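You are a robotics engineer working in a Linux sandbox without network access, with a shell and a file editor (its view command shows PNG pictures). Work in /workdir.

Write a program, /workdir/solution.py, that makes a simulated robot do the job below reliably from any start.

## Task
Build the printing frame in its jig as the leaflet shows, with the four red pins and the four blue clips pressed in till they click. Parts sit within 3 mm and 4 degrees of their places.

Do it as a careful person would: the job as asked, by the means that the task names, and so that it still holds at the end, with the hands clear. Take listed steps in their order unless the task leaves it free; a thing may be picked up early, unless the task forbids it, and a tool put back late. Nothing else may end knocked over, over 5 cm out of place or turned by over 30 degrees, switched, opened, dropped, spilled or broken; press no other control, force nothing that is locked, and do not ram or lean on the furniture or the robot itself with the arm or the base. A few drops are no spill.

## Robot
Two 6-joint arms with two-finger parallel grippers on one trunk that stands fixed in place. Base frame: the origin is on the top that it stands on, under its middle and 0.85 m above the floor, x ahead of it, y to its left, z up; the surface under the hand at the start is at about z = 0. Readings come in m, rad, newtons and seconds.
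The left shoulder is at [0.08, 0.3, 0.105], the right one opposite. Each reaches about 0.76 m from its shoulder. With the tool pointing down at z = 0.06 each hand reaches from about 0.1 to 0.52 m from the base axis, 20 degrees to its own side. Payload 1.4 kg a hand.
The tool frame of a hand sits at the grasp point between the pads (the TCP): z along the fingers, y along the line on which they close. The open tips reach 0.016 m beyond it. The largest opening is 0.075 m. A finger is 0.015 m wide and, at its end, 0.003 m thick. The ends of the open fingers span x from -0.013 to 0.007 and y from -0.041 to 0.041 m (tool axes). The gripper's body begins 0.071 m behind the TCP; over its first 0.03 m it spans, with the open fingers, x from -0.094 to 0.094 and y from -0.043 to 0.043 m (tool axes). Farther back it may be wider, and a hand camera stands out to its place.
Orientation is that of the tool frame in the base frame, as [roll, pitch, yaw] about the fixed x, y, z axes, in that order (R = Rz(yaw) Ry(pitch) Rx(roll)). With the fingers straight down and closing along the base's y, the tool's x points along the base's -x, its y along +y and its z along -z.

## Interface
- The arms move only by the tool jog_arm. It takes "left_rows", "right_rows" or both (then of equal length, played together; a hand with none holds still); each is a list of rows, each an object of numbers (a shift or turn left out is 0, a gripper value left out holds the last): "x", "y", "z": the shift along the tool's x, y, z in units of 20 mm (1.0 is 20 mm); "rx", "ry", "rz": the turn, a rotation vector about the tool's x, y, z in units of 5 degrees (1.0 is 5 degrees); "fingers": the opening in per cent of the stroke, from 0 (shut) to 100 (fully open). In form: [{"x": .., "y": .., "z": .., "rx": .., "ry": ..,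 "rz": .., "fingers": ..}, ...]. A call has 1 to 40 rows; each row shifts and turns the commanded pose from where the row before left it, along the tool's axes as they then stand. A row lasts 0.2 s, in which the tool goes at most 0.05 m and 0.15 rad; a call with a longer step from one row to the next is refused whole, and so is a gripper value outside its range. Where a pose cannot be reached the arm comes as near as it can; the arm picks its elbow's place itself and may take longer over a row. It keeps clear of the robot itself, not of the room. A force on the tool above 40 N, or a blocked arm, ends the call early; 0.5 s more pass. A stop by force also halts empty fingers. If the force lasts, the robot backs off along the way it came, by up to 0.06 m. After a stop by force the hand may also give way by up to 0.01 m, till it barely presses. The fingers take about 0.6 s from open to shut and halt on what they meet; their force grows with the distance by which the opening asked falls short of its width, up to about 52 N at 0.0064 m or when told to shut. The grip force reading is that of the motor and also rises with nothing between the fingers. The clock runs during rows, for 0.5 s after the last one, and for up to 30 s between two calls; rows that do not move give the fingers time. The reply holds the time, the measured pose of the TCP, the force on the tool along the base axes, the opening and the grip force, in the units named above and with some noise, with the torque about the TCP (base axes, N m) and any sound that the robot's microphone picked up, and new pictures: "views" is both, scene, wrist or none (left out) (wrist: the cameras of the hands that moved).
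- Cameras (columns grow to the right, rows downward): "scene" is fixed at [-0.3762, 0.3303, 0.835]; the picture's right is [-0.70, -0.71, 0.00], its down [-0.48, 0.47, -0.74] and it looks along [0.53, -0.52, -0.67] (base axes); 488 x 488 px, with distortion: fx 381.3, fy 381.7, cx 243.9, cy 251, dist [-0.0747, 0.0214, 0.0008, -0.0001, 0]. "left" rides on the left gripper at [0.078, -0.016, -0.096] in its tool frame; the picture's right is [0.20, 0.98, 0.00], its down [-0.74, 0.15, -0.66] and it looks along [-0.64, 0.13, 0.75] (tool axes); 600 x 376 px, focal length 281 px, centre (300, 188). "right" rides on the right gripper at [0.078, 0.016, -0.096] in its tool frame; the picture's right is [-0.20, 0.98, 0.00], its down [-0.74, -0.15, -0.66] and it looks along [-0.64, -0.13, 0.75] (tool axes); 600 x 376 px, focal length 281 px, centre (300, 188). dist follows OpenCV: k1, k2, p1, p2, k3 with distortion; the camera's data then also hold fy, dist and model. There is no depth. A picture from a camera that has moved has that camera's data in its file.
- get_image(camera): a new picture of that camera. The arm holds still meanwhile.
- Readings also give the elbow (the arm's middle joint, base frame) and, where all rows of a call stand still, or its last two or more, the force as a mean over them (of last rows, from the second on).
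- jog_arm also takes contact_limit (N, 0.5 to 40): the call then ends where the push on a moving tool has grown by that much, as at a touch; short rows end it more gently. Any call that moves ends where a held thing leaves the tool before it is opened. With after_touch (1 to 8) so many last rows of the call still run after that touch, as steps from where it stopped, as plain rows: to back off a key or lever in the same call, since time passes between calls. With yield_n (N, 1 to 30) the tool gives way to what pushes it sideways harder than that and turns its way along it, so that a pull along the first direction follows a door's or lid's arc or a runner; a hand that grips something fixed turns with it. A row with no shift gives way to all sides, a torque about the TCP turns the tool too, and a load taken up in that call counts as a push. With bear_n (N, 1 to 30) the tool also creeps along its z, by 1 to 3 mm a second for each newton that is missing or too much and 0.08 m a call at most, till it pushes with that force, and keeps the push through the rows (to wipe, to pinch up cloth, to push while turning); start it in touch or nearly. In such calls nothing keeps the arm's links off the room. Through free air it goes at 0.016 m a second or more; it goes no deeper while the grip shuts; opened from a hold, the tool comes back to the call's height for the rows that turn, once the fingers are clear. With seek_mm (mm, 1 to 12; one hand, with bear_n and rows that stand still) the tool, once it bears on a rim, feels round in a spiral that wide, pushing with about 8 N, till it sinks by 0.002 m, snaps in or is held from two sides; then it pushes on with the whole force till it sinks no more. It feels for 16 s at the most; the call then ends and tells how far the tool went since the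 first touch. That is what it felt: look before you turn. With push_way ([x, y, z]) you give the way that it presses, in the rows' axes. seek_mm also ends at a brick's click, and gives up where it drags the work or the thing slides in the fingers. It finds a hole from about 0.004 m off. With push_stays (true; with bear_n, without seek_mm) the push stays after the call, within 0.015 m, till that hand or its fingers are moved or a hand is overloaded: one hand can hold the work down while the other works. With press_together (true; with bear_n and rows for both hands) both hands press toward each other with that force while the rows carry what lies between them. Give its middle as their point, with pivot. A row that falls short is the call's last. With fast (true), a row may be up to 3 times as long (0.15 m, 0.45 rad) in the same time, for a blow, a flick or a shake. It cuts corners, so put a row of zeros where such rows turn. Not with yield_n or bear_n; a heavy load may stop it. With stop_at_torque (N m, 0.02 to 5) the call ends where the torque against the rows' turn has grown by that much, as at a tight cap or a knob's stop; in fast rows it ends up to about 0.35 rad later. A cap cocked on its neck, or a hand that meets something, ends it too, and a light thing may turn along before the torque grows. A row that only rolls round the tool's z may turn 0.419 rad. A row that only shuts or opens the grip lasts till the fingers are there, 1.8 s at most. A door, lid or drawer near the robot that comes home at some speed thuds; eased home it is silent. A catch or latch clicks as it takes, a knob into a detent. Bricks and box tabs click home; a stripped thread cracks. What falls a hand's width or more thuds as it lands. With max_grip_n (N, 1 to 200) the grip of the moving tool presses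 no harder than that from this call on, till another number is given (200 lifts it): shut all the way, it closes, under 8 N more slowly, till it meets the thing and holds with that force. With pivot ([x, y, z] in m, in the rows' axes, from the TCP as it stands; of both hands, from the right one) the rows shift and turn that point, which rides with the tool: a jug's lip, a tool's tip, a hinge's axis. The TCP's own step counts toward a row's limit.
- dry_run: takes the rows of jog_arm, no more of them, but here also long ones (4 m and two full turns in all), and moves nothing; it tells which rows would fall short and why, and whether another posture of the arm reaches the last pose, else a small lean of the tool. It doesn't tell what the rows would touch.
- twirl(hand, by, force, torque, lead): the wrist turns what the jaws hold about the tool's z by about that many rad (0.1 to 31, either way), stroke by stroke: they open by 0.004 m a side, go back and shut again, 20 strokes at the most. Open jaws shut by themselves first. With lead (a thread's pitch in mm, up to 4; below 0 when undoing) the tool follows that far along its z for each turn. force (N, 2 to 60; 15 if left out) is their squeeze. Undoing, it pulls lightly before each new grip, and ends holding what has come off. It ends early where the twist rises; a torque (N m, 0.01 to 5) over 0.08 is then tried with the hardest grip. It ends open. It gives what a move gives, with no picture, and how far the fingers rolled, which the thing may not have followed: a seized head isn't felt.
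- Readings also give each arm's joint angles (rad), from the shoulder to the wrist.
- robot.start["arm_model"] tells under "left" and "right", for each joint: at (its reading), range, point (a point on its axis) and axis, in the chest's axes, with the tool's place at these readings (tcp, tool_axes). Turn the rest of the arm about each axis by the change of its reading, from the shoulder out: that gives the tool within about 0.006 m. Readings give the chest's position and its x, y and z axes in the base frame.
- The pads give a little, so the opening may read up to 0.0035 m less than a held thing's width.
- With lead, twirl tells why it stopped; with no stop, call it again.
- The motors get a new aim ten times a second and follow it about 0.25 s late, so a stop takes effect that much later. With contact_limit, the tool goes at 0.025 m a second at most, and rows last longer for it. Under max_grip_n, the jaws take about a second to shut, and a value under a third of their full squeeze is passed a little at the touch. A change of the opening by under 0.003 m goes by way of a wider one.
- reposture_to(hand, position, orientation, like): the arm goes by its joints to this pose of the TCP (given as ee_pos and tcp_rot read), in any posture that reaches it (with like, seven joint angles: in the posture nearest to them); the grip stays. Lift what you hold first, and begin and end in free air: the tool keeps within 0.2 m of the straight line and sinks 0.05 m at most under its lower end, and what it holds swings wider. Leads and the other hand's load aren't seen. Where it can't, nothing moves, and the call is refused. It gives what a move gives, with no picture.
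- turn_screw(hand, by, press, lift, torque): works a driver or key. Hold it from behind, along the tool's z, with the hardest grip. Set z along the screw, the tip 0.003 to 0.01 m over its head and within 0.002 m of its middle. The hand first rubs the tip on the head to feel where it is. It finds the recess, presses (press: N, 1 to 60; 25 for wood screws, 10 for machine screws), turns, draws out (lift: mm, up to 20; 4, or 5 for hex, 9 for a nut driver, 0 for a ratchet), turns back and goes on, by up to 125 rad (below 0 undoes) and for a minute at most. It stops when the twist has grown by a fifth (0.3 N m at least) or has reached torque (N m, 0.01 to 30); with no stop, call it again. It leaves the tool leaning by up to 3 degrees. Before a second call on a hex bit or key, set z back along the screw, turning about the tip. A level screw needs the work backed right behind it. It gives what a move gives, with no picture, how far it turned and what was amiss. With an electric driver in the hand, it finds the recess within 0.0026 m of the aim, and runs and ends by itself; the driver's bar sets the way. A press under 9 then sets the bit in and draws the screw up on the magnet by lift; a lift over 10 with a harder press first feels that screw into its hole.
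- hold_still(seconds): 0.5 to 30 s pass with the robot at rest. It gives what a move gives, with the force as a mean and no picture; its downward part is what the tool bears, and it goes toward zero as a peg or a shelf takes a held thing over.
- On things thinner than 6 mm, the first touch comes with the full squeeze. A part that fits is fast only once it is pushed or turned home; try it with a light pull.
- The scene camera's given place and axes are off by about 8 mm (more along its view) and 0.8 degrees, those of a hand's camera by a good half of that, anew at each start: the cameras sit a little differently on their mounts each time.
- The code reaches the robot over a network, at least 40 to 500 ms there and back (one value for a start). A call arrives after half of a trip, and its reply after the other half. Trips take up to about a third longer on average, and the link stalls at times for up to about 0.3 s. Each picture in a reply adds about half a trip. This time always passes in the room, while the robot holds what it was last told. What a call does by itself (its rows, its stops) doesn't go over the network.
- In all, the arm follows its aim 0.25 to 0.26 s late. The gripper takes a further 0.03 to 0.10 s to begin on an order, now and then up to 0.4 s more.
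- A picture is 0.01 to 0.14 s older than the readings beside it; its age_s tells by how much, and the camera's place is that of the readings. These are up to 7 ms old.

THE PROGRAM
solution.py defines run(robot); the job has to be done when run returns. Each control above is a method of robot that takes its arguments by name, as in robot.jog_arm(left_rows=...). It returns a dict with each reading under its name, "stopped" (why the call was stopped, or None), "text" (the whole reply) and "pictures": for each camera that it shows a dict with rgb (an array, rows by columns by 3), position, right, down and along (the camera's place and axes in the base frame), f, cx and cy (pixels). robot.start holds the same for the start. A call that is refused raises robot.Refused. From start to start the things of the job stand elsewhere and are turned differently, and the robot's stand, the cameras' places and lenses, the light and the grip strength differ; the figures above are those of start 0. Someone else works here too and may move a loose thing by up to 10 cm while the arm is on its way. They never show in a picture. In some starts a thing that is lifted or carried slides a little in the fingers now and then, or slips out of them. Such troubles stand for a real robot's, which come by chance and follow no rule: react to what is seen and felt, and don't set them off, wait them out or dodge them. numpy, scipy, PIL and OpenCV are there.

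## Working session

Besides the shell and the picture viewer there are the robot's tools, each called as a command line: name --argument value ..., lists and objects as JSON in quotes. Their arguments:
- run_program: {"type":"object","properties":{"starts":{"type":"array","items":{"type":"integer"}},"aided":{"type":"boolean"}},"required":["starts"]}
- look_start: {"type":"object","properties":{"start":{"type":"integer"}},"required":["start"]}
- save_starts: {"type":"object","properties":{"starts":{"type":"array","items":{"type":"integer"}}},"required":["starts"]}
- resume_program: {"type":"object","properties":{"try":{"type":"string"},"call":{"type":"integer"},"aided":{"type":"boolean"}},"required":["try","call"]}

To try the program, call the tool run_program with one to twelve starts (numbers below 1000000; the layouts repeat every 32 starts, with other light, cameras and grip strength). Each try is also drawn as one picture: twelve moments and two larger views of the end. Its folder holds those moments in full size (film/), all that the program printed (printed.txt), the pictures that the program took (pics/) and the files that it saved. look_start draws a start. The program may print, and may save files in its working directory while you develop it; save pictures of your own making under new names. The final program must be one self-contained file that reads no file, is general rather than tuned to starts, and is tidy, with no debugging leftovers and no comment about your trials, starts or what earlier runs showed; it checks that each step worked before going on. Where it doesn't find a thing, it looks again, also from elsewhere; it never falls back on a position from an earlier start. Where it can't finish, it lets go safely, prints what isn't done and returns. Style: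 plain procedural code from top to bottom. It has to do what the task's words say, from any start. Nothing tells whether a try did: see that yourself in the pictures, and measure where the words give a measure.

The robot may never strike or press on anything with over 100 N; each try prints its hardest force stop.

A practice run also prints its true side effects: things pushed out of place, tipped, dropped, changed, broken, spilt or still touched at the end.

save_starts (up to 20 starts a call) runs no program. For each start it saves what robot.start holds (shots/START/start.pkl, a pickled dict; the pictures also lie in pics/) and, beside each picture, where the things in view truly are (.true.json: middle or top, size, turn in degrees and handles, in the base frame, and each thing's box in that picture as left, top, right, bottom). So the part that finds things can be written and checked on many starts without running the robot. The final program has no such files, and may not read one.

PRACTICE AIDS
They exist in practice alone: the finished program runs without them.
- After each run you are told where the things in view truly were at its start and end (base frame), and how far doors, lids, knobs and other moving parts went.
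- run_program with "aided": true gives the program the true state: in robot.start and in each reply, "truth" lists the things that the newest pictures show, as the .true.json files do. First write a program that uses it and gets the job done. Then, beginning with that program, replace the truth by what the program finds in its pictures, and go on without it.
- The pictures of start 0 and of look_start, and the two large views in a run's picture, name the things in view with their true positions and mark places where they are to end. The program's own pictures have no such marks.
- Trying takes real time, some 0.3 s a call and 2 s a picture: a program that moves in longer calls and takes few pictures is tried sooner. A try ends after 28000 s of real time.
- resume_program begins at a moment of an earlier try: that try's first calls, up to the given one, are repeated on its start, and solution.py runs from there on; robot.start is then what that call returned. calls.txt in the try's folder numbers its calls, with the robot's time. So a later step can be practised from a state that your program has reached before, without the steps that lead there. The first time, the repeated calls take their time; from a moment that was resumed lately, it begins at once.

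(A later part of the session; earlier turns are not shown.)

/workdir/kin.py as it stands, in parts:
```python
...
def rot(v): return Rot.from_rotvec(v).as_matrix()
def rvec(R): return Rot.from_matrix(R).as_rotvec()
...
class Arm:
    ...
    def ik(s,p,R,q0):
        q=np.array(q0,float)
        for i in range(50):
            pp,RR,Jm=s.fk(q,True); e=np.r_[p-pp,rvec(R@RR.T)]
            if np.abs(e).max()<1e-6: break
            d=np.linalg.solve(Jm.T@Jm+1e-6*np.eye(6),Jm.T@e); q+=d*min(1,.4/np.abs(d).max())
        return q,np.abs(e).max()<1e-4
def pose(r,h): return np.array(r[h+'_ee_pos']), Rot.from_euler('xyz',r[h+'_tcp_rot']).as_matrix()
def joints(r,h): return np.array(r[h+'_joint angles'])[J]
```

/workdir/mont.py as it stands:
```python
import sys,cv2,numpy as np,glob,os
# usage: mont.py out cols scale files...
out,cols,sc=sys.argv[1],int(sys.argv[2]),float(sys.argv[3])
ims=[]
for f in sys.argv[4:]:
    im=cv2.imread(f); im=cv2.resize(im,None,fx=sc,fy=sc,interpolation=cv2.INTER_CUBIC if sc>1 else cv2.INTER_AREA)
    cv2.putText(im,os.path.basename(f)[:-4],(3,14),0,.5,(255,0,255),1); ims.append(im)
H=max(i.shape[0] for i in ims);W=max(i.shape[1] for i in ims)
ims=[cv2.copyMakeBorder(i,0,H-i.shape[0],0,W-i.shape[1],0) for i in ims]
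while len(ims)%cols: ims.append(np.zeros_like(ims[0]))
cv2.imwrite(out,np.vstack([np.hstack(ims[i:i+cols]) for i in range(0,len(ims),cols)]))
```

View /workdir/v/a.png

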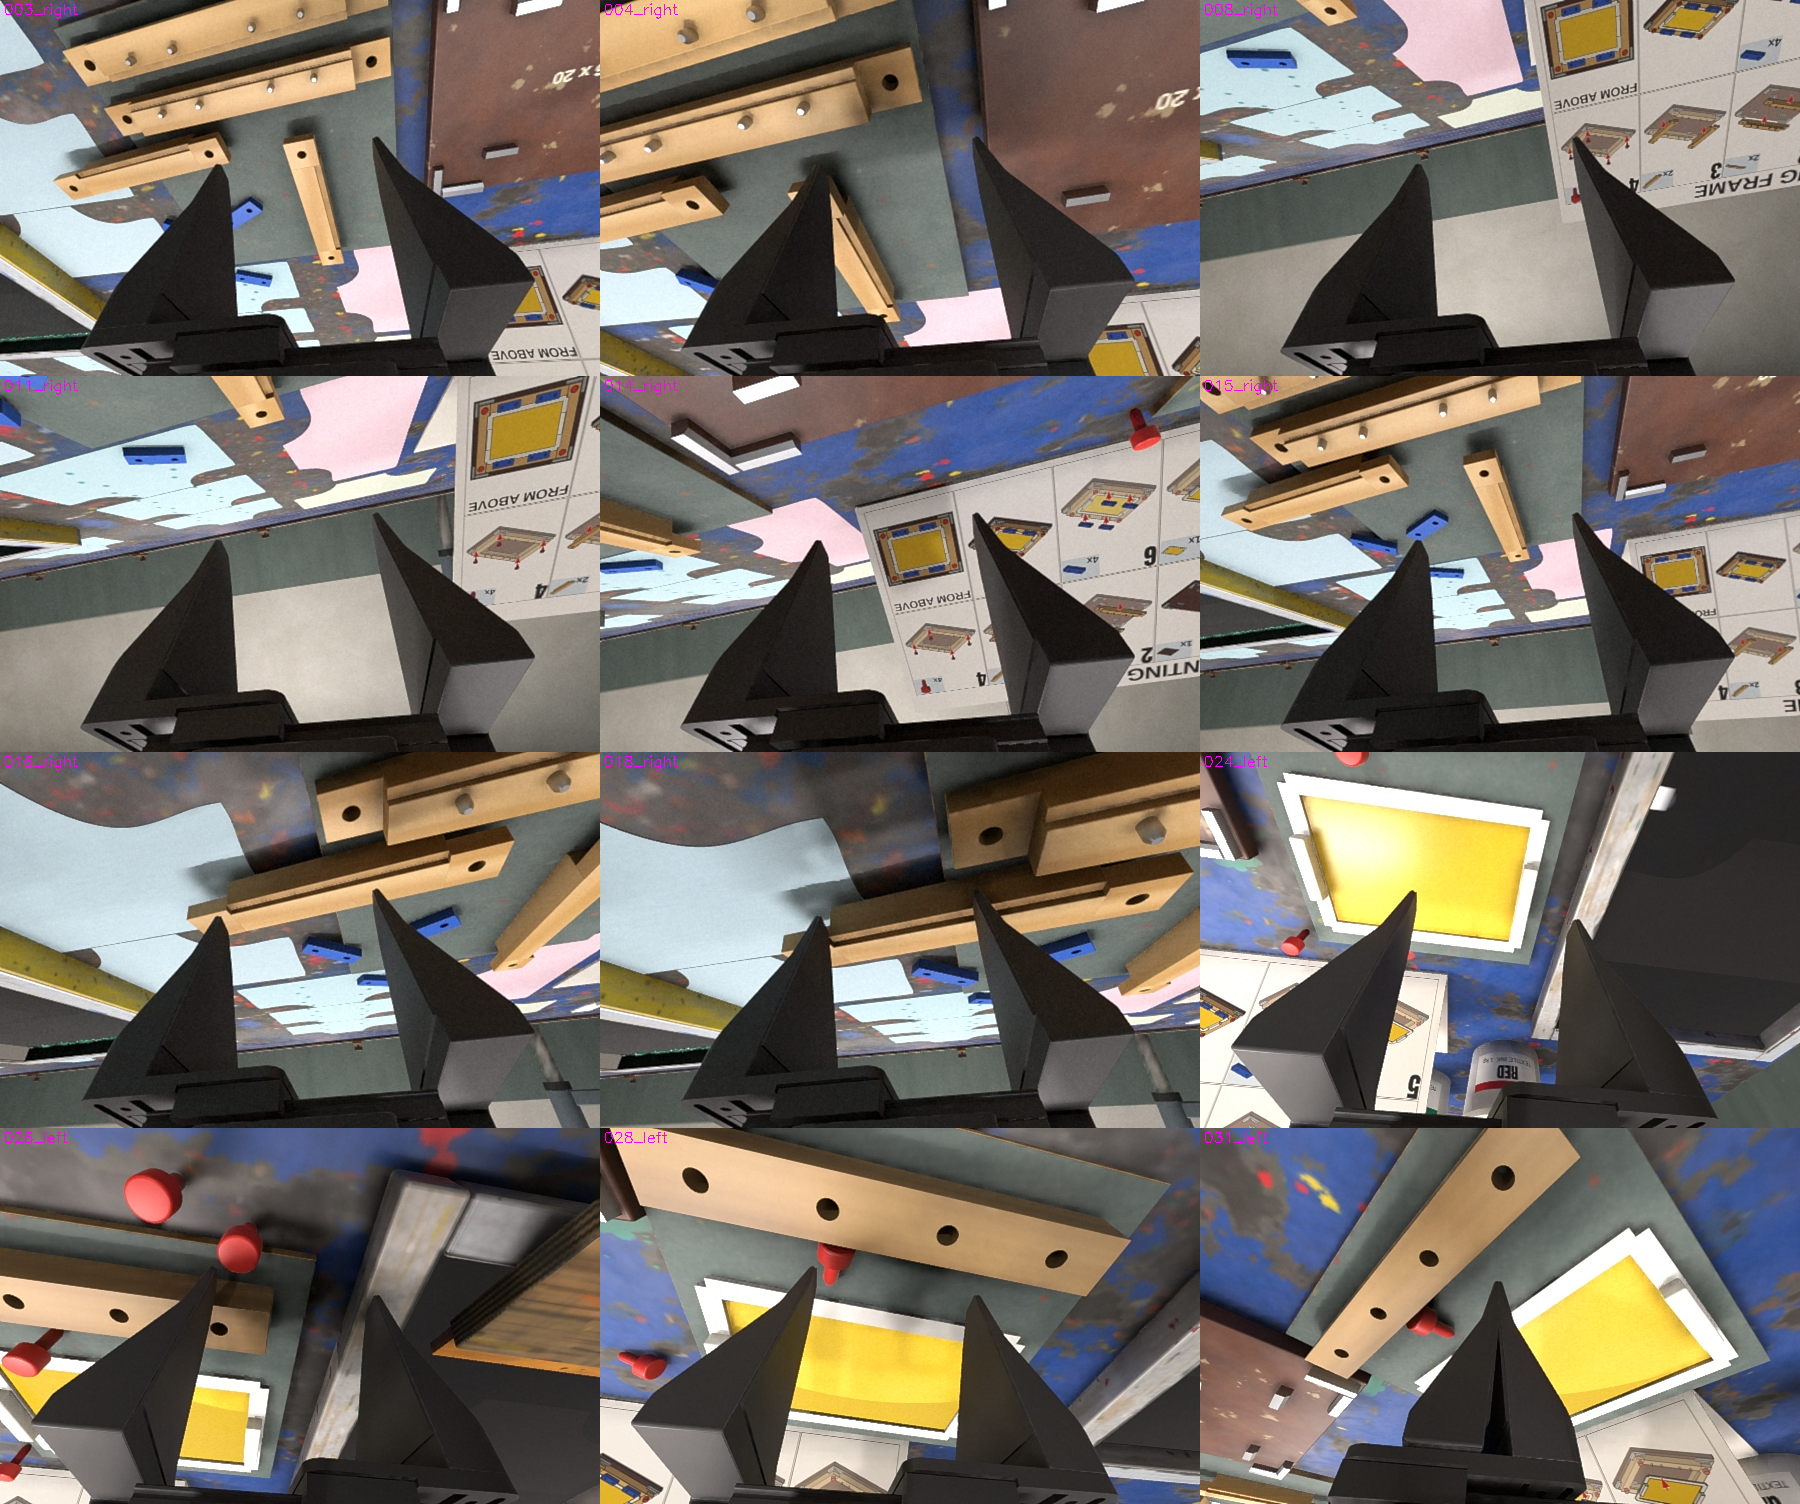

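```bash
cd /workdir; cat > dev.py <<'E'
import numpy as np, pickle, os, time
from kin import *
np.set_printoptions(precision=4,suppress=True,linewidth=170)
def down(yaw=0,pitch=0,roll=0):
    return Rot.from_euler('ZYX',[yaw,pitch,roll],degrees=True).as_matrix()@np.diag([-1.,1,-1])
class D:
    def __init__(s,robot):
        s.robot=robot; s.r=robot.start; s.LOG=[('start',{},s.r)]
        s.arm={h:Arm(robot.start,h) for h in('left','right')}
        s.cmd={h:pose(robot.start,h) for h in('left','right')}
    def call(s,name,**k):
        r=getattr(s.robot,name)(**k); s.LOG.append((name,k,r)); s.r=r; return r
    def rows(s,h,p,R,p0,R0,step=.03,rstep=.12):
        rv=rvec(R0.T@R)
        n=int(max(1,np.ceil(np.linalg.norm(p-p0)/step),np.ceil(np.linalg.norm(rv)/rstep)))
        rows=[];Rc=R0;q=joints(s.r,h)
        for i in range(n):
            d=Rc.T@(p-p0)/n/.02; a=np.degrees(rv)/n/5
            rows.append(dict(x=d[0],y=d[1],z=d[2],rx=a[0],ry=a[1],rz=a[2]))
            Rc=Rc@rot(rv/n)
            q,ok=s.arm[h].ik(p0+(p-p0)*(i+1)/n,Rc,q)
            if not ok or (q<s.arm[h].rng[:,0]+.02).any() or (q>s.arm[h].rng[:,1]-.02).any():
                print('UNREACHABLE',p,i,n,q); return None
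        return rows
    def move(s,h,p,R,f=None,views='wrist',rebase=False,step=.03,rstep=.12,still=2,**k):
        p0,R0=pose(s.r,h) if rebase else s.cmd[h]; p=np.array(p,float)
        rows=s.rows(h,p,R,p0,R0,step,rstep)
        if rows is None: return
        if f is not None: rows[0]['fingers']=f
        rows+=[{'x':0}]*still
        r=s.call('jog_arm',**{h+'_rows':rows},views=views,**k)
        s.cmd[h]=(p,R); s.LOG[-1][1]['cmd']=(h,p,R)
        pm,Rm=pose(r,h); qc,_=s.arm[h].ik(p,R,joints(r,h))
        print(len(s.LOG)-1,h,p,'err',np.round((pm-p)*1000,1),np.round(np.degrees(rvec(Rm@R.T)),2),r['stopped'],r[h+'_force'],'dq',np.round((joints(r,h)-qc)*1000),[k for k in r if 'reach' in k])
        return r
    def save(s): pickle.dump(s.LOG,open('log.pkl','wb'))
E
cat > solution.py <<'E'
import sys; sys.path.insert(0,'/workdir')
from dev import *
def run(robot):
    d=D(robot); m=d.move; h='right'
    m(h,[.3,-.45,.15],down(0,-10),views='none')
    for i in range(3): m(h,[.3,-.45,.15],down(0,-10),views='none')
    for i in range(3):
        m(h,[.35,-.45,.15],down(0,-10),views='none')
        m(h,[.3,-.45,.15],down(0,-10),views='none')
    for i in range(14): m(h,[.3+.002*(i+1),-.45,.15],down(0,-10),views='none',still=0)
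    for i in range(10): m(h,[.328,-.45+.002*(i+1),.15],down(0,-10),views='none',still=0)
    for i in range(10): m(h,[.328,-.43,.15-.002*(i+1)],down(0,-10),views='none',still=0)
    m(h,[.35,-.2,.15],down(0,0))
    m(h,[.45,-.2,.2],down(0,-30))
    m(h,[.52,-.22,.24],down(0,-35))
    m(h,[.52,-.12,.24],down(0,-35))
    m(h,[.52,-.0,.24],down(0,-35))
    m(h,[.49,-.0,.14],down(0,-30))
    m(h,[.49,-.1,.14],down(0,-30))
    m(h,[.49,-.2,.14],down(0,-30))
    m(h,[.35,-.15,.15],down(0,0))
    m(h,[.3,-.15,.15],down(0,0))
    m(h,[.3,-.15,.1],down(0,15))
    m(h,[.25,-.15,.1],down(0,15))
    d.save()
E
```

```text
(no output)
```

run_program --starts '[0]' --aided true

```text
start 0: the program ran to its end; ended at 60 s after 54 calls; force stops 0; side effects: none; picture: runs/005_start0/film.png
truly, at the start (base frame, m): long frame bar middle [0.211, -0.46, 0.024], turned -90.0 degrees; short frame bar middle [0.314, -0.593, 0.02], turned 93.0 degrees; long frame bar middle [0.263, -0.46, 0.024], turned 90.0 degrees; short frame bar middle [0.415, -0.419, 0.02], turned 0.0 degrees; yellow mesh panel middle [0.427, 0.145, 0.016], turned -90.0 degrees; red corner pin middle [0.515, 0.01, 0.017], turned -23.0 degrees; blue mesh clip middle [0.056, -0.473, 0.005], turned 9.0 degrees; red corner pin middle [0.226, 0.195, 0.017], turned 17.0 degrees; blue mesh clip middle [0.566, -0.559, 0.006], turned 61.0 degrees; red corner pin middle [0.327, 0.112, 0.025], turned 28.0 degrees; blue mesh clip middle [0.413, -0.52, 0.013], turned -63.0 degrees; red corner pin middle [0.243, 0.229, 0.017], turned -179.0 degrees; blue mesh clip middle [0.433, -0.609, 0.011], turned -122.0 degrees; mesh panel board middle [0.387, 0.145, 0.016], turned -90.0 degrees; front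 panel of the first station middle [0.127, -0.782, 0.0], its own corners [[0.088, -0.624, 0.0], [0.084, -0.925, 0.0], [0.19, -0.949, 0.0], [0.202, -0.63, 0.0]], 100% lying open; sample screen middle [0.425, 0.47, 0.013], turned -90.0 degrees
truly, at the end (base frame, m): long frame bar middle [0.211, -0.46, 0.024], turned -90.0 degrees; short frame bar middle [0.314, -0.593, 0.02], turned 93.0 degrees; long frame bar middle [0.263, -0.46, 0.024], turned 90.0 degrees; short frame bar middle [0.415, -0.419, 0.02], turned 0.0 degrees; yellow mesh panel middle [0.427, 0.145, 0.016], turned -90.0 degrees; red corner pin middle [0.515, 0.01, 0.017], turned -23.0 degrees; blue mesh clip middle [0.056, -0.473, 0.005], turned 9.0 degrees; red corner pin middle [0.226, 0.195, 0.017], turned 17.0 degrees; blue mesh clip middle [0.566, -0.559, 0.006], turned 61.0 degrees; red corner pin middle [0.327, 0.112, 0.025], turned 28.0 degrees; blue mesh clip middle [0.413, -0.52, 0.013], turned -63.0 degrees; red corner pin middle [0.243, 0.229, 0.017], turned -179.0 degrees; blue mesh clip middle [0.433, -0.609, 0.011], turned -122.0 degrees; frame jig middle [0.312, -0.15, 0.013], turned -90.0 degrees; mesh panel board middle [0.387, 0.145, 0.016], turned -90.0 degrees; sample screen middle [0.425, 0.47, 0.013], turned -90.0 degrees
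ght [ 0.328 -0.43   0.144] err [-1.9 -1.4 -0.5] [0.6  1.41 0.19] None [1.7, -1.8, 1.8] dq [ -5.  20. -20.  28.  -1. -10.] []
38 right [ 0.328 -0.43   0.142] err [-1.7 -1.4 -0.9] [0.6  1.41 0.19] None [2.5, -1.7, 1.9] dq [ -5.  21. -20.  25.  -1. -10.] []
39 right [ 0.328 -0.43   0.14 ] err [-1.3 -1.6 -0.8] [0.48 1.29 0.17] None [1.4, -1.7, 1.7] dq [ -5.  21. -19.  25.  -1. -10.] []
40 right [ 0.328 -0.43   0.138] err [-1.8 -1.2 -1. ] [0.6  1.52 0.19] None [2.4, -1.6, 1.3] dq [ -5.  22. -20.  26.  -1. -10.] []
41 right [ 0.328 -0.43   0.136] err [-0.9 -1.6 -0.4] [0.48 1.29 0.17] None [2.5, -1.7, 1.8] dq [ -5.  22. -22.  25.  -1. -10.] []
42 right [ 0.328 -0.43   0.134] err [-1.2 -1.4 -0.7] [0.6  1.41 0.19] None [2.5, -1.8, 2.1] dq [ -5.  23. -22.  26.  -1. -10.] []
43 right [ 0.328 -0.43   0.132] err [-1.1 -1.5 -0.3] [0.6  1.41 0.3 ] None [2.2, -2.0, 0.8] dq [ -5.  23. -24.  27.  -1. -10.] []
44 right [ 0.328 -0.43   0.13 ] err [-0.8 -1.4  0. ] [0.48 1.29 0.29] None [2.3, -1.5, 1.6] dq [ -5.  23. -25.  28.  -1. -10.] []
45 right [ 0.35 -0.2   0.15] err [ 0.5 -1.3  0.5] [ 1.13 -0.8   0.5 ] None [-3.7, -1.7, -2.0] dq [-10. -18.  20. -21. -16. -19.] []
46 right [ 0.45 -0.2   0.2 ] err [ -6.    2.  -17.7] [ 0.09  4.5  -0.28] None [1.8, -0.7, -1.2] dq [ -1.  39.   1.  38. -19.  14.] []
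47 right [ 0.52 -0.22  0.24] err [2.4 2.8 8.3] [ 0.3  -1.5  -0.56] None [-5.0, -0.9, -3.5] dq [  7.   2. -29.   2.  10.  14.] []
UNREACHABLE [ 0.52 -0.12  0.24] 3 4 [ 0.4221  0.9867 -0.1148  1.7012  1.8081  0.3527]
UNREACHABLE [ 0.52 -0.    0.24] 2 8 [0.3852 0.8089 0.2301 1.527  1.7881 0.3209]
48 right [ 0.49 -0.    0.14] err [ 5.6  3.2 18.2] [ 2.66 -2.39  1.01] None [0.0, 0.3, 0.9] dq [ -8. -32.  -1. -34. -21. -18.] []
49 right [ 0.49 -0.1   0.14] err [ -8.6  -7.7 -27.8] [-2.95  4.37 -0.82] None [0.5, 0.4, -2.1] dq [-1. 39. 29. 25. 16.  8.] []
50 right [ 0.49 -0.2   0.14] err [ -1.1  -2.  -10.3] [-1.03  1.81 -0.89] None [5.0, 1.3, 2.4] dq [ 1. 27. -6. 18. 17. 11.] []
51 right [ 0.35 -0.15  0.15] err [ 2.5 -6.2 -6.2] [-1.18 -0.23  0.49] None [-3.1, -1.0, -1.6] dq [ -8.   0.  23. -19.  21. -17.] []
52 right [ 0.3  -0.15  0.15] err [ 1.7 -6.2 -0.5] [-1.53  0.68  0.5 ] None [2.4, 1.5, 1.9] dq [-10.  16. -14.  22.  17. -18.] []
53 right [ 0.3  -0.15  0.1 ] err [ 2.8 -0.9  6.1] [-0.59 -1.48 -0.06] None [0.0, -0.4, -0.2] dq [  3. -11. -18.   9.  20.   9.] []
54 right [ 0.25 -0.15  0.1 ] err [ 3.8 -6.6 -0.3] [-1.36  0.81  0.47] None [3.1, -0.1, 0.9] dq [-15.  24. -22.  23.  19. -20.] []
```

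```bash
cd /workdir; head -38 runs/005_start0/printed.txt; ls runs/005_start0/pics/*right.png; python3 mont.py v/a.png 3 1 $(ls runs/005_start0/pics/*_right.png | tail -n +2)
```

```text
1 right [ 0.3  -0.45  0.15] err [-0.9 -4.4 -3.3] [-0.04  1.98  0.32] None [3.1, -2.0, 2.1] dq [ -5.  31. -20.  19.  16. -12.] []
2 right [ 0.3  -0.45  0.15] err [-0.9 -4.3 -3.3] [-0.04  1.98  0.2 ] None [1.2, -2.1, 2.4] dq [ -5.  31. -20.  19.  16. -10.] []
3 right [ 0.3  -0.45  0.15] err [-0.9 -4.2 -3.4] [-0.04  1.98  0.2 ] None [2.3, -2.3, 1.8] dq [ -3.  31. -20.  19.  16. -10.] []
4 right [ 0.3  -0.45  0.15] err [-1.  -4.1 -3.4] [-0.04  1.98  0.32] None [2.2, -2.4, 1.7] dq [ -3.  31. -18.  17.  16. -10.] []
5 right [ 0.35 -0.45  0.15] err [-8.8  0.7 -1.7] [0.09 1.   0.34] None [-3.2, 1.4, -0.8] dq [ -6. -16.  27.   7.   3. -12.] []
6 right [ 0.3  -0.45  0.15] err [ 1.7  0.9 -1.5] [-0.2   1.12 -0.41] None [1.6, -0.7, 1.7] dq [ 13.  17. -11.   9.  16.  20.] []
7 right [ 0.35 -0.45  0.15] err [-6.9  0.2 -0.2] [-0.2   0.32  0.34] None [-4.0, 0.6, -1.5] dq [ -5. -21.  27.  -1.   3. -12.] []
8 right [ 0.3  -0.45  0.15] err [ 2.3 -0.3 -1. ] [-0.26  1.01 -0.48] None [3.5, -1.1, 0.8] dq [ 11.  21. -16.   9.  16.  16.] []
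9 right [ 0.35 -0.45  0.15] err [-6.8  1.  -0.7] [-0.2   0.37  0.34] None [-3.3, 0.9, -2.3] dq [ -3. -21.  30.  -1.   3. -11.] []
10 right [ 0.3  -0.45  0.15] err [ 3.4  0.8 -1.4] [-0.31  1.01 -0.43] None [2.6, -1.2, 1.6] dq [ 15.  21. -16.   7.  14.  22.] []
11 right [ 0.302 -0.45   0.15 ] err [ 1.4  0.6 -1.4] [-0.31  1.01 -0.43] None [1.7, 0.2, 0.9] dq [11. 15. -9.  7. 14. 16.] []
12 right [ 0.304 -0.45   0.15 ] err [-0.6  0.6 -1.4] [-0.31  1.01 -0.43] None [1.4, -0.8, 0.3] dq [ 8.  9. -3.  7. 13. 13.] []
13 right [ 0.306 -0.45   0.15 ] err [-2.5  0.6 -1.4] [-0.26  1.01 -0.36] None [-0.1, 0.8, 0.6] dq [ 4.  3.  2.  7. 13. 10.] []
14 right [ 0.308 -0.45   0.15 ] err [-4.3  0.7 -1.4] [-0.2   1.01 -0.35] None [-1.6, 1.2, -1.1] dq [ 2. -4.  9.  7. 12.  6.] []
15 right [ 0.31 -0.45  0.15] err [-6.   1.  -1.5] [-0.2   1.   -0.24] None [-1.1, 1.4, -1.5] dq [  1. -10.  17.   6.  12.   3.] []
16 right [ 0.312 -0.45   0.15 ] err [-7.6  1.1 -1.3] [-0.32  1.   -0.14] None [-2.7, 0.5, -2.0] dq [ -2. -15.  22.   8.  11.  -0.] []
17 right [ 0.314 -0.45   0.15 ] err [-7.9  0.3 -0.9] [-0.32  0.89 -0.14] None [-3.6, 1.2, -1.9] dq [ -3. -17.  20.   8.  11.  -3.] []
18 right [ 0.316 -0.45   0.15 ] err [-8.6 -0.1 -0.6] [-0.32  0.89 -0.14] None [-3.7, 1.0, -2.0] dq [ -7. -17.  22.   7.  11.  -6.] []
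19 right [ 0.318 -0.45   0.15 ] err [-8.5 -0.2 -0.3] [-0.32  0.78  0.04] None [-2.4, 0.7, -2.4] dq [ -8. -19.  23.   7.  10.  -9.] []
20 right [ 0.32 -0.45  0.15] err [-8.1 -0.5 -0.8] [-0.32  0.89  0.04] None [-3.8, 1.7, -1.2] dq [ -8. -16.  21.   6.  10. -10.] []
21 right [ 0.322 -0.45   0.15 ] err [-8.2 -0.6 -0.3] [-0.32  0.77  0.15] None [-3.4, 0.4, -1.6] dq [ -7. -17.  22.   6.   9. -12.] []
22 right [ 0.324 -0.45   0.15 ] err [-8.2 -0.7 -0.2] [-0.26  0.72  0.16] None [-4.1, 0.9, -1.5] dq [ -9. -18.  21.   6.   9. -11.] []
23 right [ 0.326 -0.45   0.15 ] err [-7.4 -0.7  0. ] [-0.26  0.72  0.16] None [-4.3, 1.3, -3.0] dq [ -8. -17.  18.   5.   8. -12.] []
24 right [ 0.328 -0.45   0.15 ] err [-7.5  0.  -0.7] [-0.26  0.72  0.22] None [-2.9, 1.3, -1.8] dq [ -6. -18.  23.   5.   8. -10.] []
25 right [ 0.328 -0.448  0.15 ] err [-6.5 -0.6 -0.3] [-0.2   0.72  0.17] None [-3.3, 1.0, -1.9] dq [ -6. -13.  17.   6.   7. -11.] []
26 right [ 0.328 -0.446  0.15 ] err [-5.6 -1.1 -0.3] [-0.2   0.72  0.17] None [-3.2, 0.0, -1.8] dq [ -6.  -9.  12.   7.   6. -11.] []
27 right [ 0.328 -0.444  0.15 ] err [-4.6 -1.1 -0.1] [-0.09  0.6   0.19] None [-1.3, 0.4, -0.7] dq [ -5.  -6.   8.   8.   5. -10.] []
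28 right [ 0.328 -0.442  0.15 ] err [-3.8 -1.2 -0.3] [-0.09  0.6   0.19] None [-1.9, 0.1, -0.9] dq [ -5.  -2.   4.   9.   4. -10.] []
29 right [ 0.328 -0.44   0.15 ] err [-2.7 -1.5 -0.2] [0.02 0.6  0.21] None [-1.1, -1.0, -0.8] dq [ -4.   2.  -0.  10.   3. -10.] []
30 right [ 0.328 -0.438  0.15 ] err [-2.2 -2.2 -0.1] [0.02 0.6  0.21] None [-0.2, -0.8, -1.0] dq [ -7.   5.  -4.  10.   2. -11.] []
31 right [ 0.328 -0.436  0.15 ] err [-1.4 -2.4 -0.2] [0.02 0.6  0.21] None [0.0, -1.2, 0.1] dq [ -7.   9.  -8.  11.   2. -11.] []
32 right [ 0.328 -0.434  0.15 ] err [-0.6 -2.1 -0.2] [0.09 0.6  0.22] None [0.7, -1.5, 1.1] dq [ -6.  12. -12.  11.   1. -10.] []
33 right [ 0.328 -0.432  0.15 ] err [ 0.2 -2.4 -0.2] [0.09 0.6  0.22] None [1.6, -1.3, 1.2] dq [ -6.  15. -16.  12.  -0. -11.] []
34 right [ 0.328 -0.43   0.15 ] err [ 0.6 -3.5 -0.4] [0.2  0.6  0.24] None [2.1, -2.4, 1.3] dq [ -9.  18. -20.  13.  -1. -13.] []
35 right [ 0.328 -0.43   0.148] err [-0.5 -2.6 -0.1] [0.32 1.   0.14] None [2.8, -1.0, 2.0] dq [ -7.  19. -21.  21.  -1. -11.] []
36 right [ 0.328 -0.43   0.146] err [-1.2 -1.7  0.6] [0.48 1.18 0.29] None [2.5, -1.4, 2.7] dq [ -5.  20. -25.  29.  -1. -10.] []
37 right [ 0.328 -0.43   0.144] err [-1.9 -1.4 -0.5] [0.6  1.41 0.19] None [1.7, -1.8, 1.8] dq [ -5.  20. -20.  28.  -1. -10.] []
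38 right [ 0.328 -0.43   0.142] err [-1.7 -1.4 -0.9] [0.6  1.41 0.19] None [2.5, -1.7, 1.9] dq [ -5.  21. -20.  25.  -1. -10.] []
runs/005_start0/pics/000_right.png
runs/005_start0/pics/052_right.png
runs/005_start0/pics/053_right.png
runs/005_start0/pics/055_right.png
runs/005_start0/pics/056_right.png
runs/005_start0/pics/057_right.png
runs/005_start0/pics/059_right.png
runs/005_start0/pics/060_right.png
runs/005_start0/pics/061_right.png
runs/005_start0/pics/063_right.png
runs/005_start0/pics/064_right.png
```

View /workdir/v/a.png

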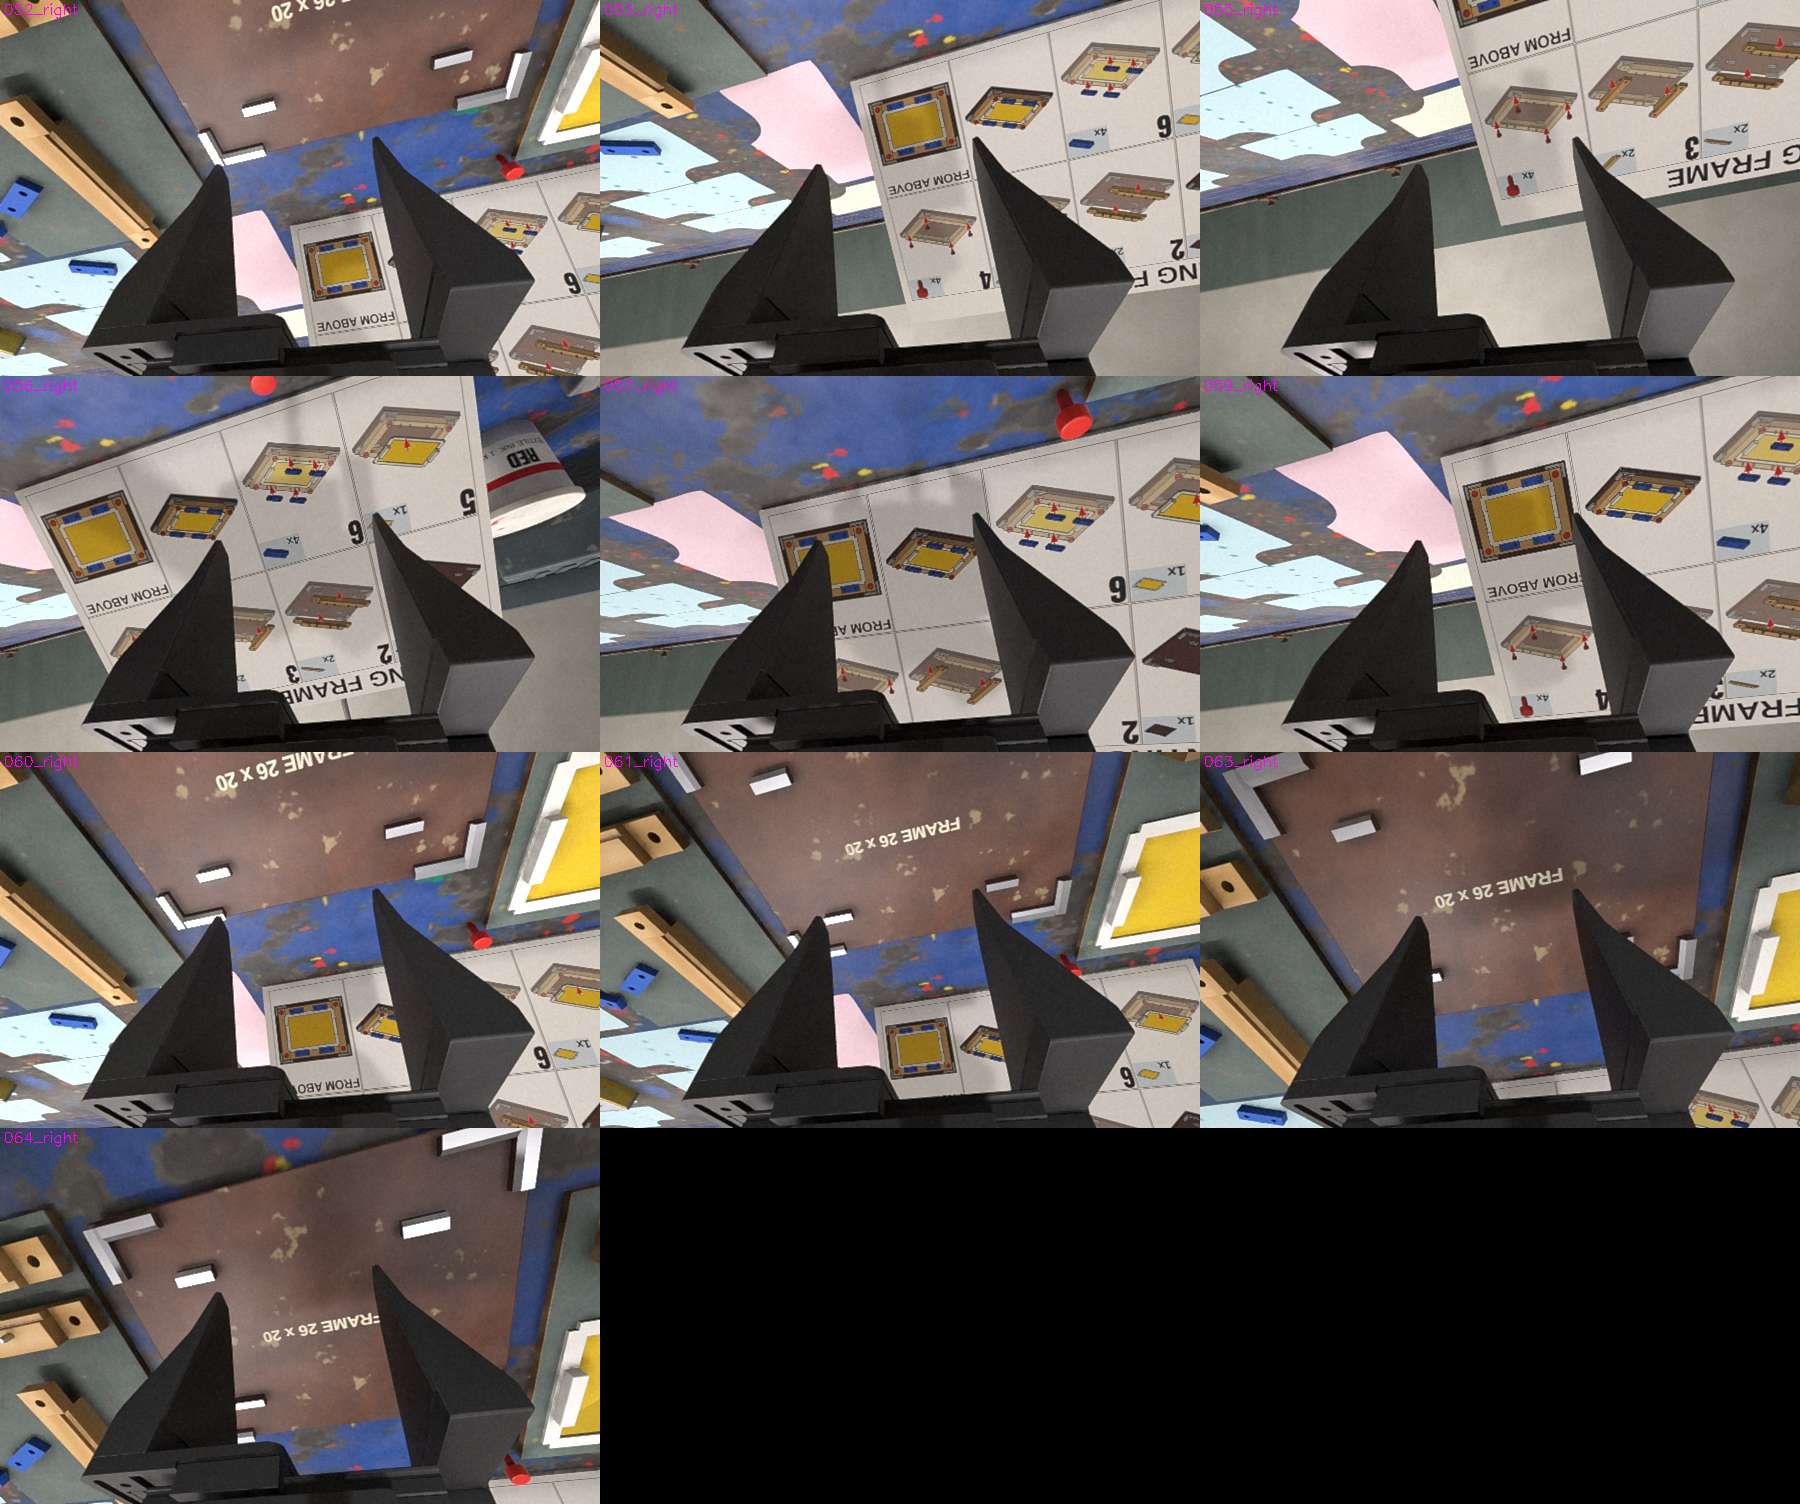

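```bash
cd /workdir; python3 -c "
import cv2,numpy as np
a=cv2.imread('runs/005_start0/pics/059_right.png')[30:230,240:600][::-1,::-1]
b=cv2.imread('runs/005_start0/pics/055_right.png')[0:200,240:600][::-1,::-1]
c=cv2.imread('runs/005_start0/pics/056_right.png')[0:200,130:490][::-1,::-1]
cv2.imwrite('v/a.png',cv2.resize(np.vstack([b,c,a]),None,fx=3,fy=3,interpolation=cv2.INTER_CUBIC))
"
```

```text
(no output)
```

View /workdir/v/a.png

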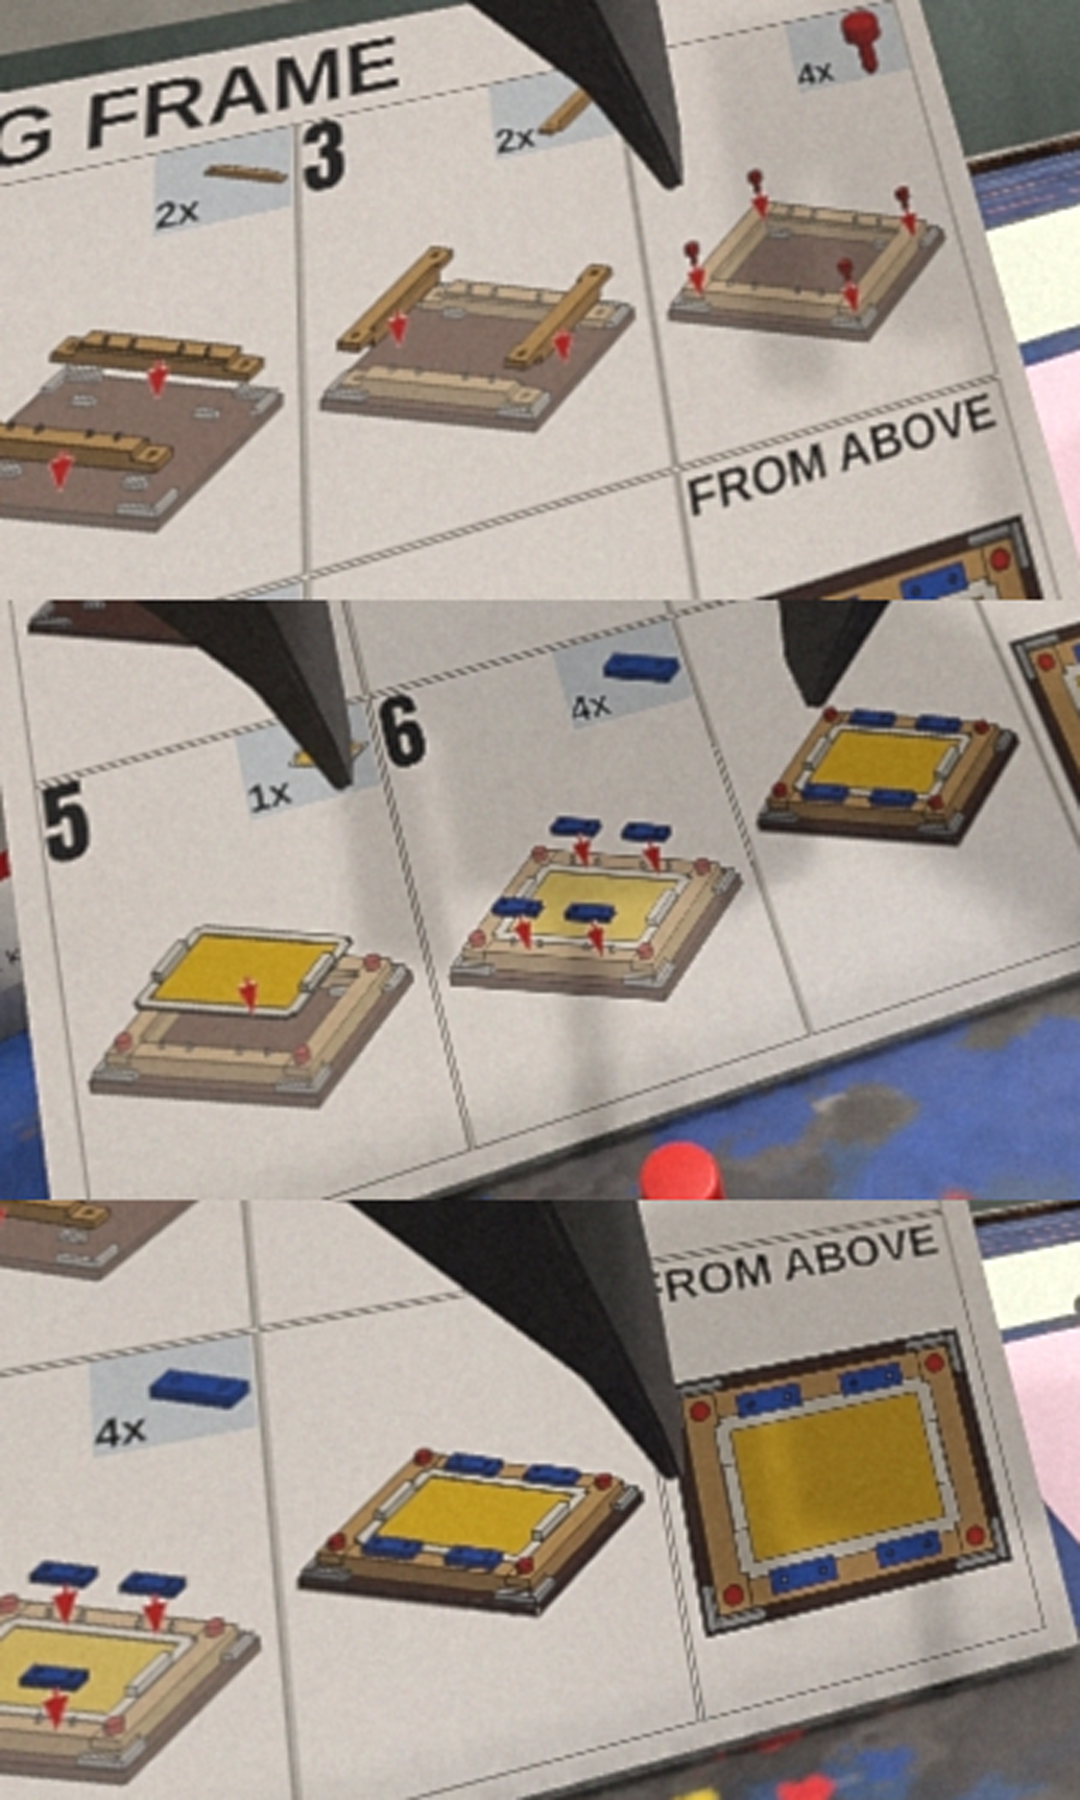

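```bash
cd /workdir; cat >> dev.py <<'E'
    def jmove(s,h,q,f=None,views='wrist',still=2,step=.03,rstep=.1,quiet=False,**k):
        a=s.arm[h]; p0,R0=s.cmd[h]; q0,_=a.ik(p0,R0,joints(s.r,h))
        for n in range(1,39):
            P=[(p0,R0)]+[a.fk(q0+(q-q0)*(i+1)/n) for i in range(n)]
            if all(np.linalg.norm(B[0]-A[0])<step and np.linalg.norm(rvec(A[1].T@B[1]))<rstep for A,B in zip(P,P[1:])): break
        rows=[]
        for A,B in zip(P,P[1:]):
            d=A[1].T@(B[0]-A[0])/.02; r=np.degrees(rvec(A[1].T@B[1]))/5
            rows.append(dict(x=d[0],y=d[1],z=d[2],rx=r[0],ry=r[1],rz=r[2]))
        if f is not None: rows[0]['fingers']=f
        rows+=[{'x':0}]*still
        r=s.call('jog_arm',**{h+'_rows':rows},views=views,**k)
        s.cmd[h]=P[-1]; s.LOG[-1][1]['cmd']=(h,)+P[-1]; s.LOG[-1][1]['q']=q
        if not quiet: print(len(s.LOG)-1,h,P[-1][0],r['stopped'],r[h+'_force'],'dq',np.round((joints(r,h)-q)*1000),[k for k in r if 'reach' in k])
        return r
    def sol(s,h,p,R):
        a=s.arm[h]; p=np.array(p,float); y0=.3 if h=='left' else -.3
        az=np.arctan2(p[1]-y0,p[0]-.06)
        q0=np.array([az*a.ax[0][2],.3,1.5,1.3,1.57,0])
        q,ok=a.ik(p,R,q0)
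        return q if ok and (q>a.rng[:,0]+.05).all() and (q<a.rng[:,1]-.05).all() and q[2]>.3 else None
E
cat > solution.py <<'E'
import sys; sys.path.insert(0,'/workdir')
from dev import *
def run(robot):
    d=D(robot); rng=np.random.default_rng(1)
    for h,ys,y0 in(('right',np.r_[np.linspace(-.62,0,30),np.linspace(0,-.62,25)],-.3),('left',np.r_[np.linspace(.25,-.15,20),np.linspace(-.15,.25,15)],.3)):
        for y in ys:
            while 1:
                p=[rng.uniform(.15,.46),y+rng.uniform(-.03,.03),rng.uniform(.1,.17)]
                if np.hypot(p[0]-.06,p[1]-y0)<.18 or np.hypot(p[0],p[1])<.25: continue
                az=np.degrees(np.arctan2(p[1]-y0,p[0]-.06))
                R=down(az,rng.uniform(-15,20),rng.uniform(-12,12))@rot([0,0,rng.uniform(-1.2,1.2)])
                q=d.sol(h,p,R)
                if q is not None: break
            d.jmove(h,q)
        if h=='right': d.jmove(h,d.sol(h,[.25,-.55,.13],down(-40,0)),f=0)
        else: d.jmove(h,d.sol(h,[.3,.15,.13],down(0,0)),f=0)
    d.save()
E
```

```text
(no output)
```

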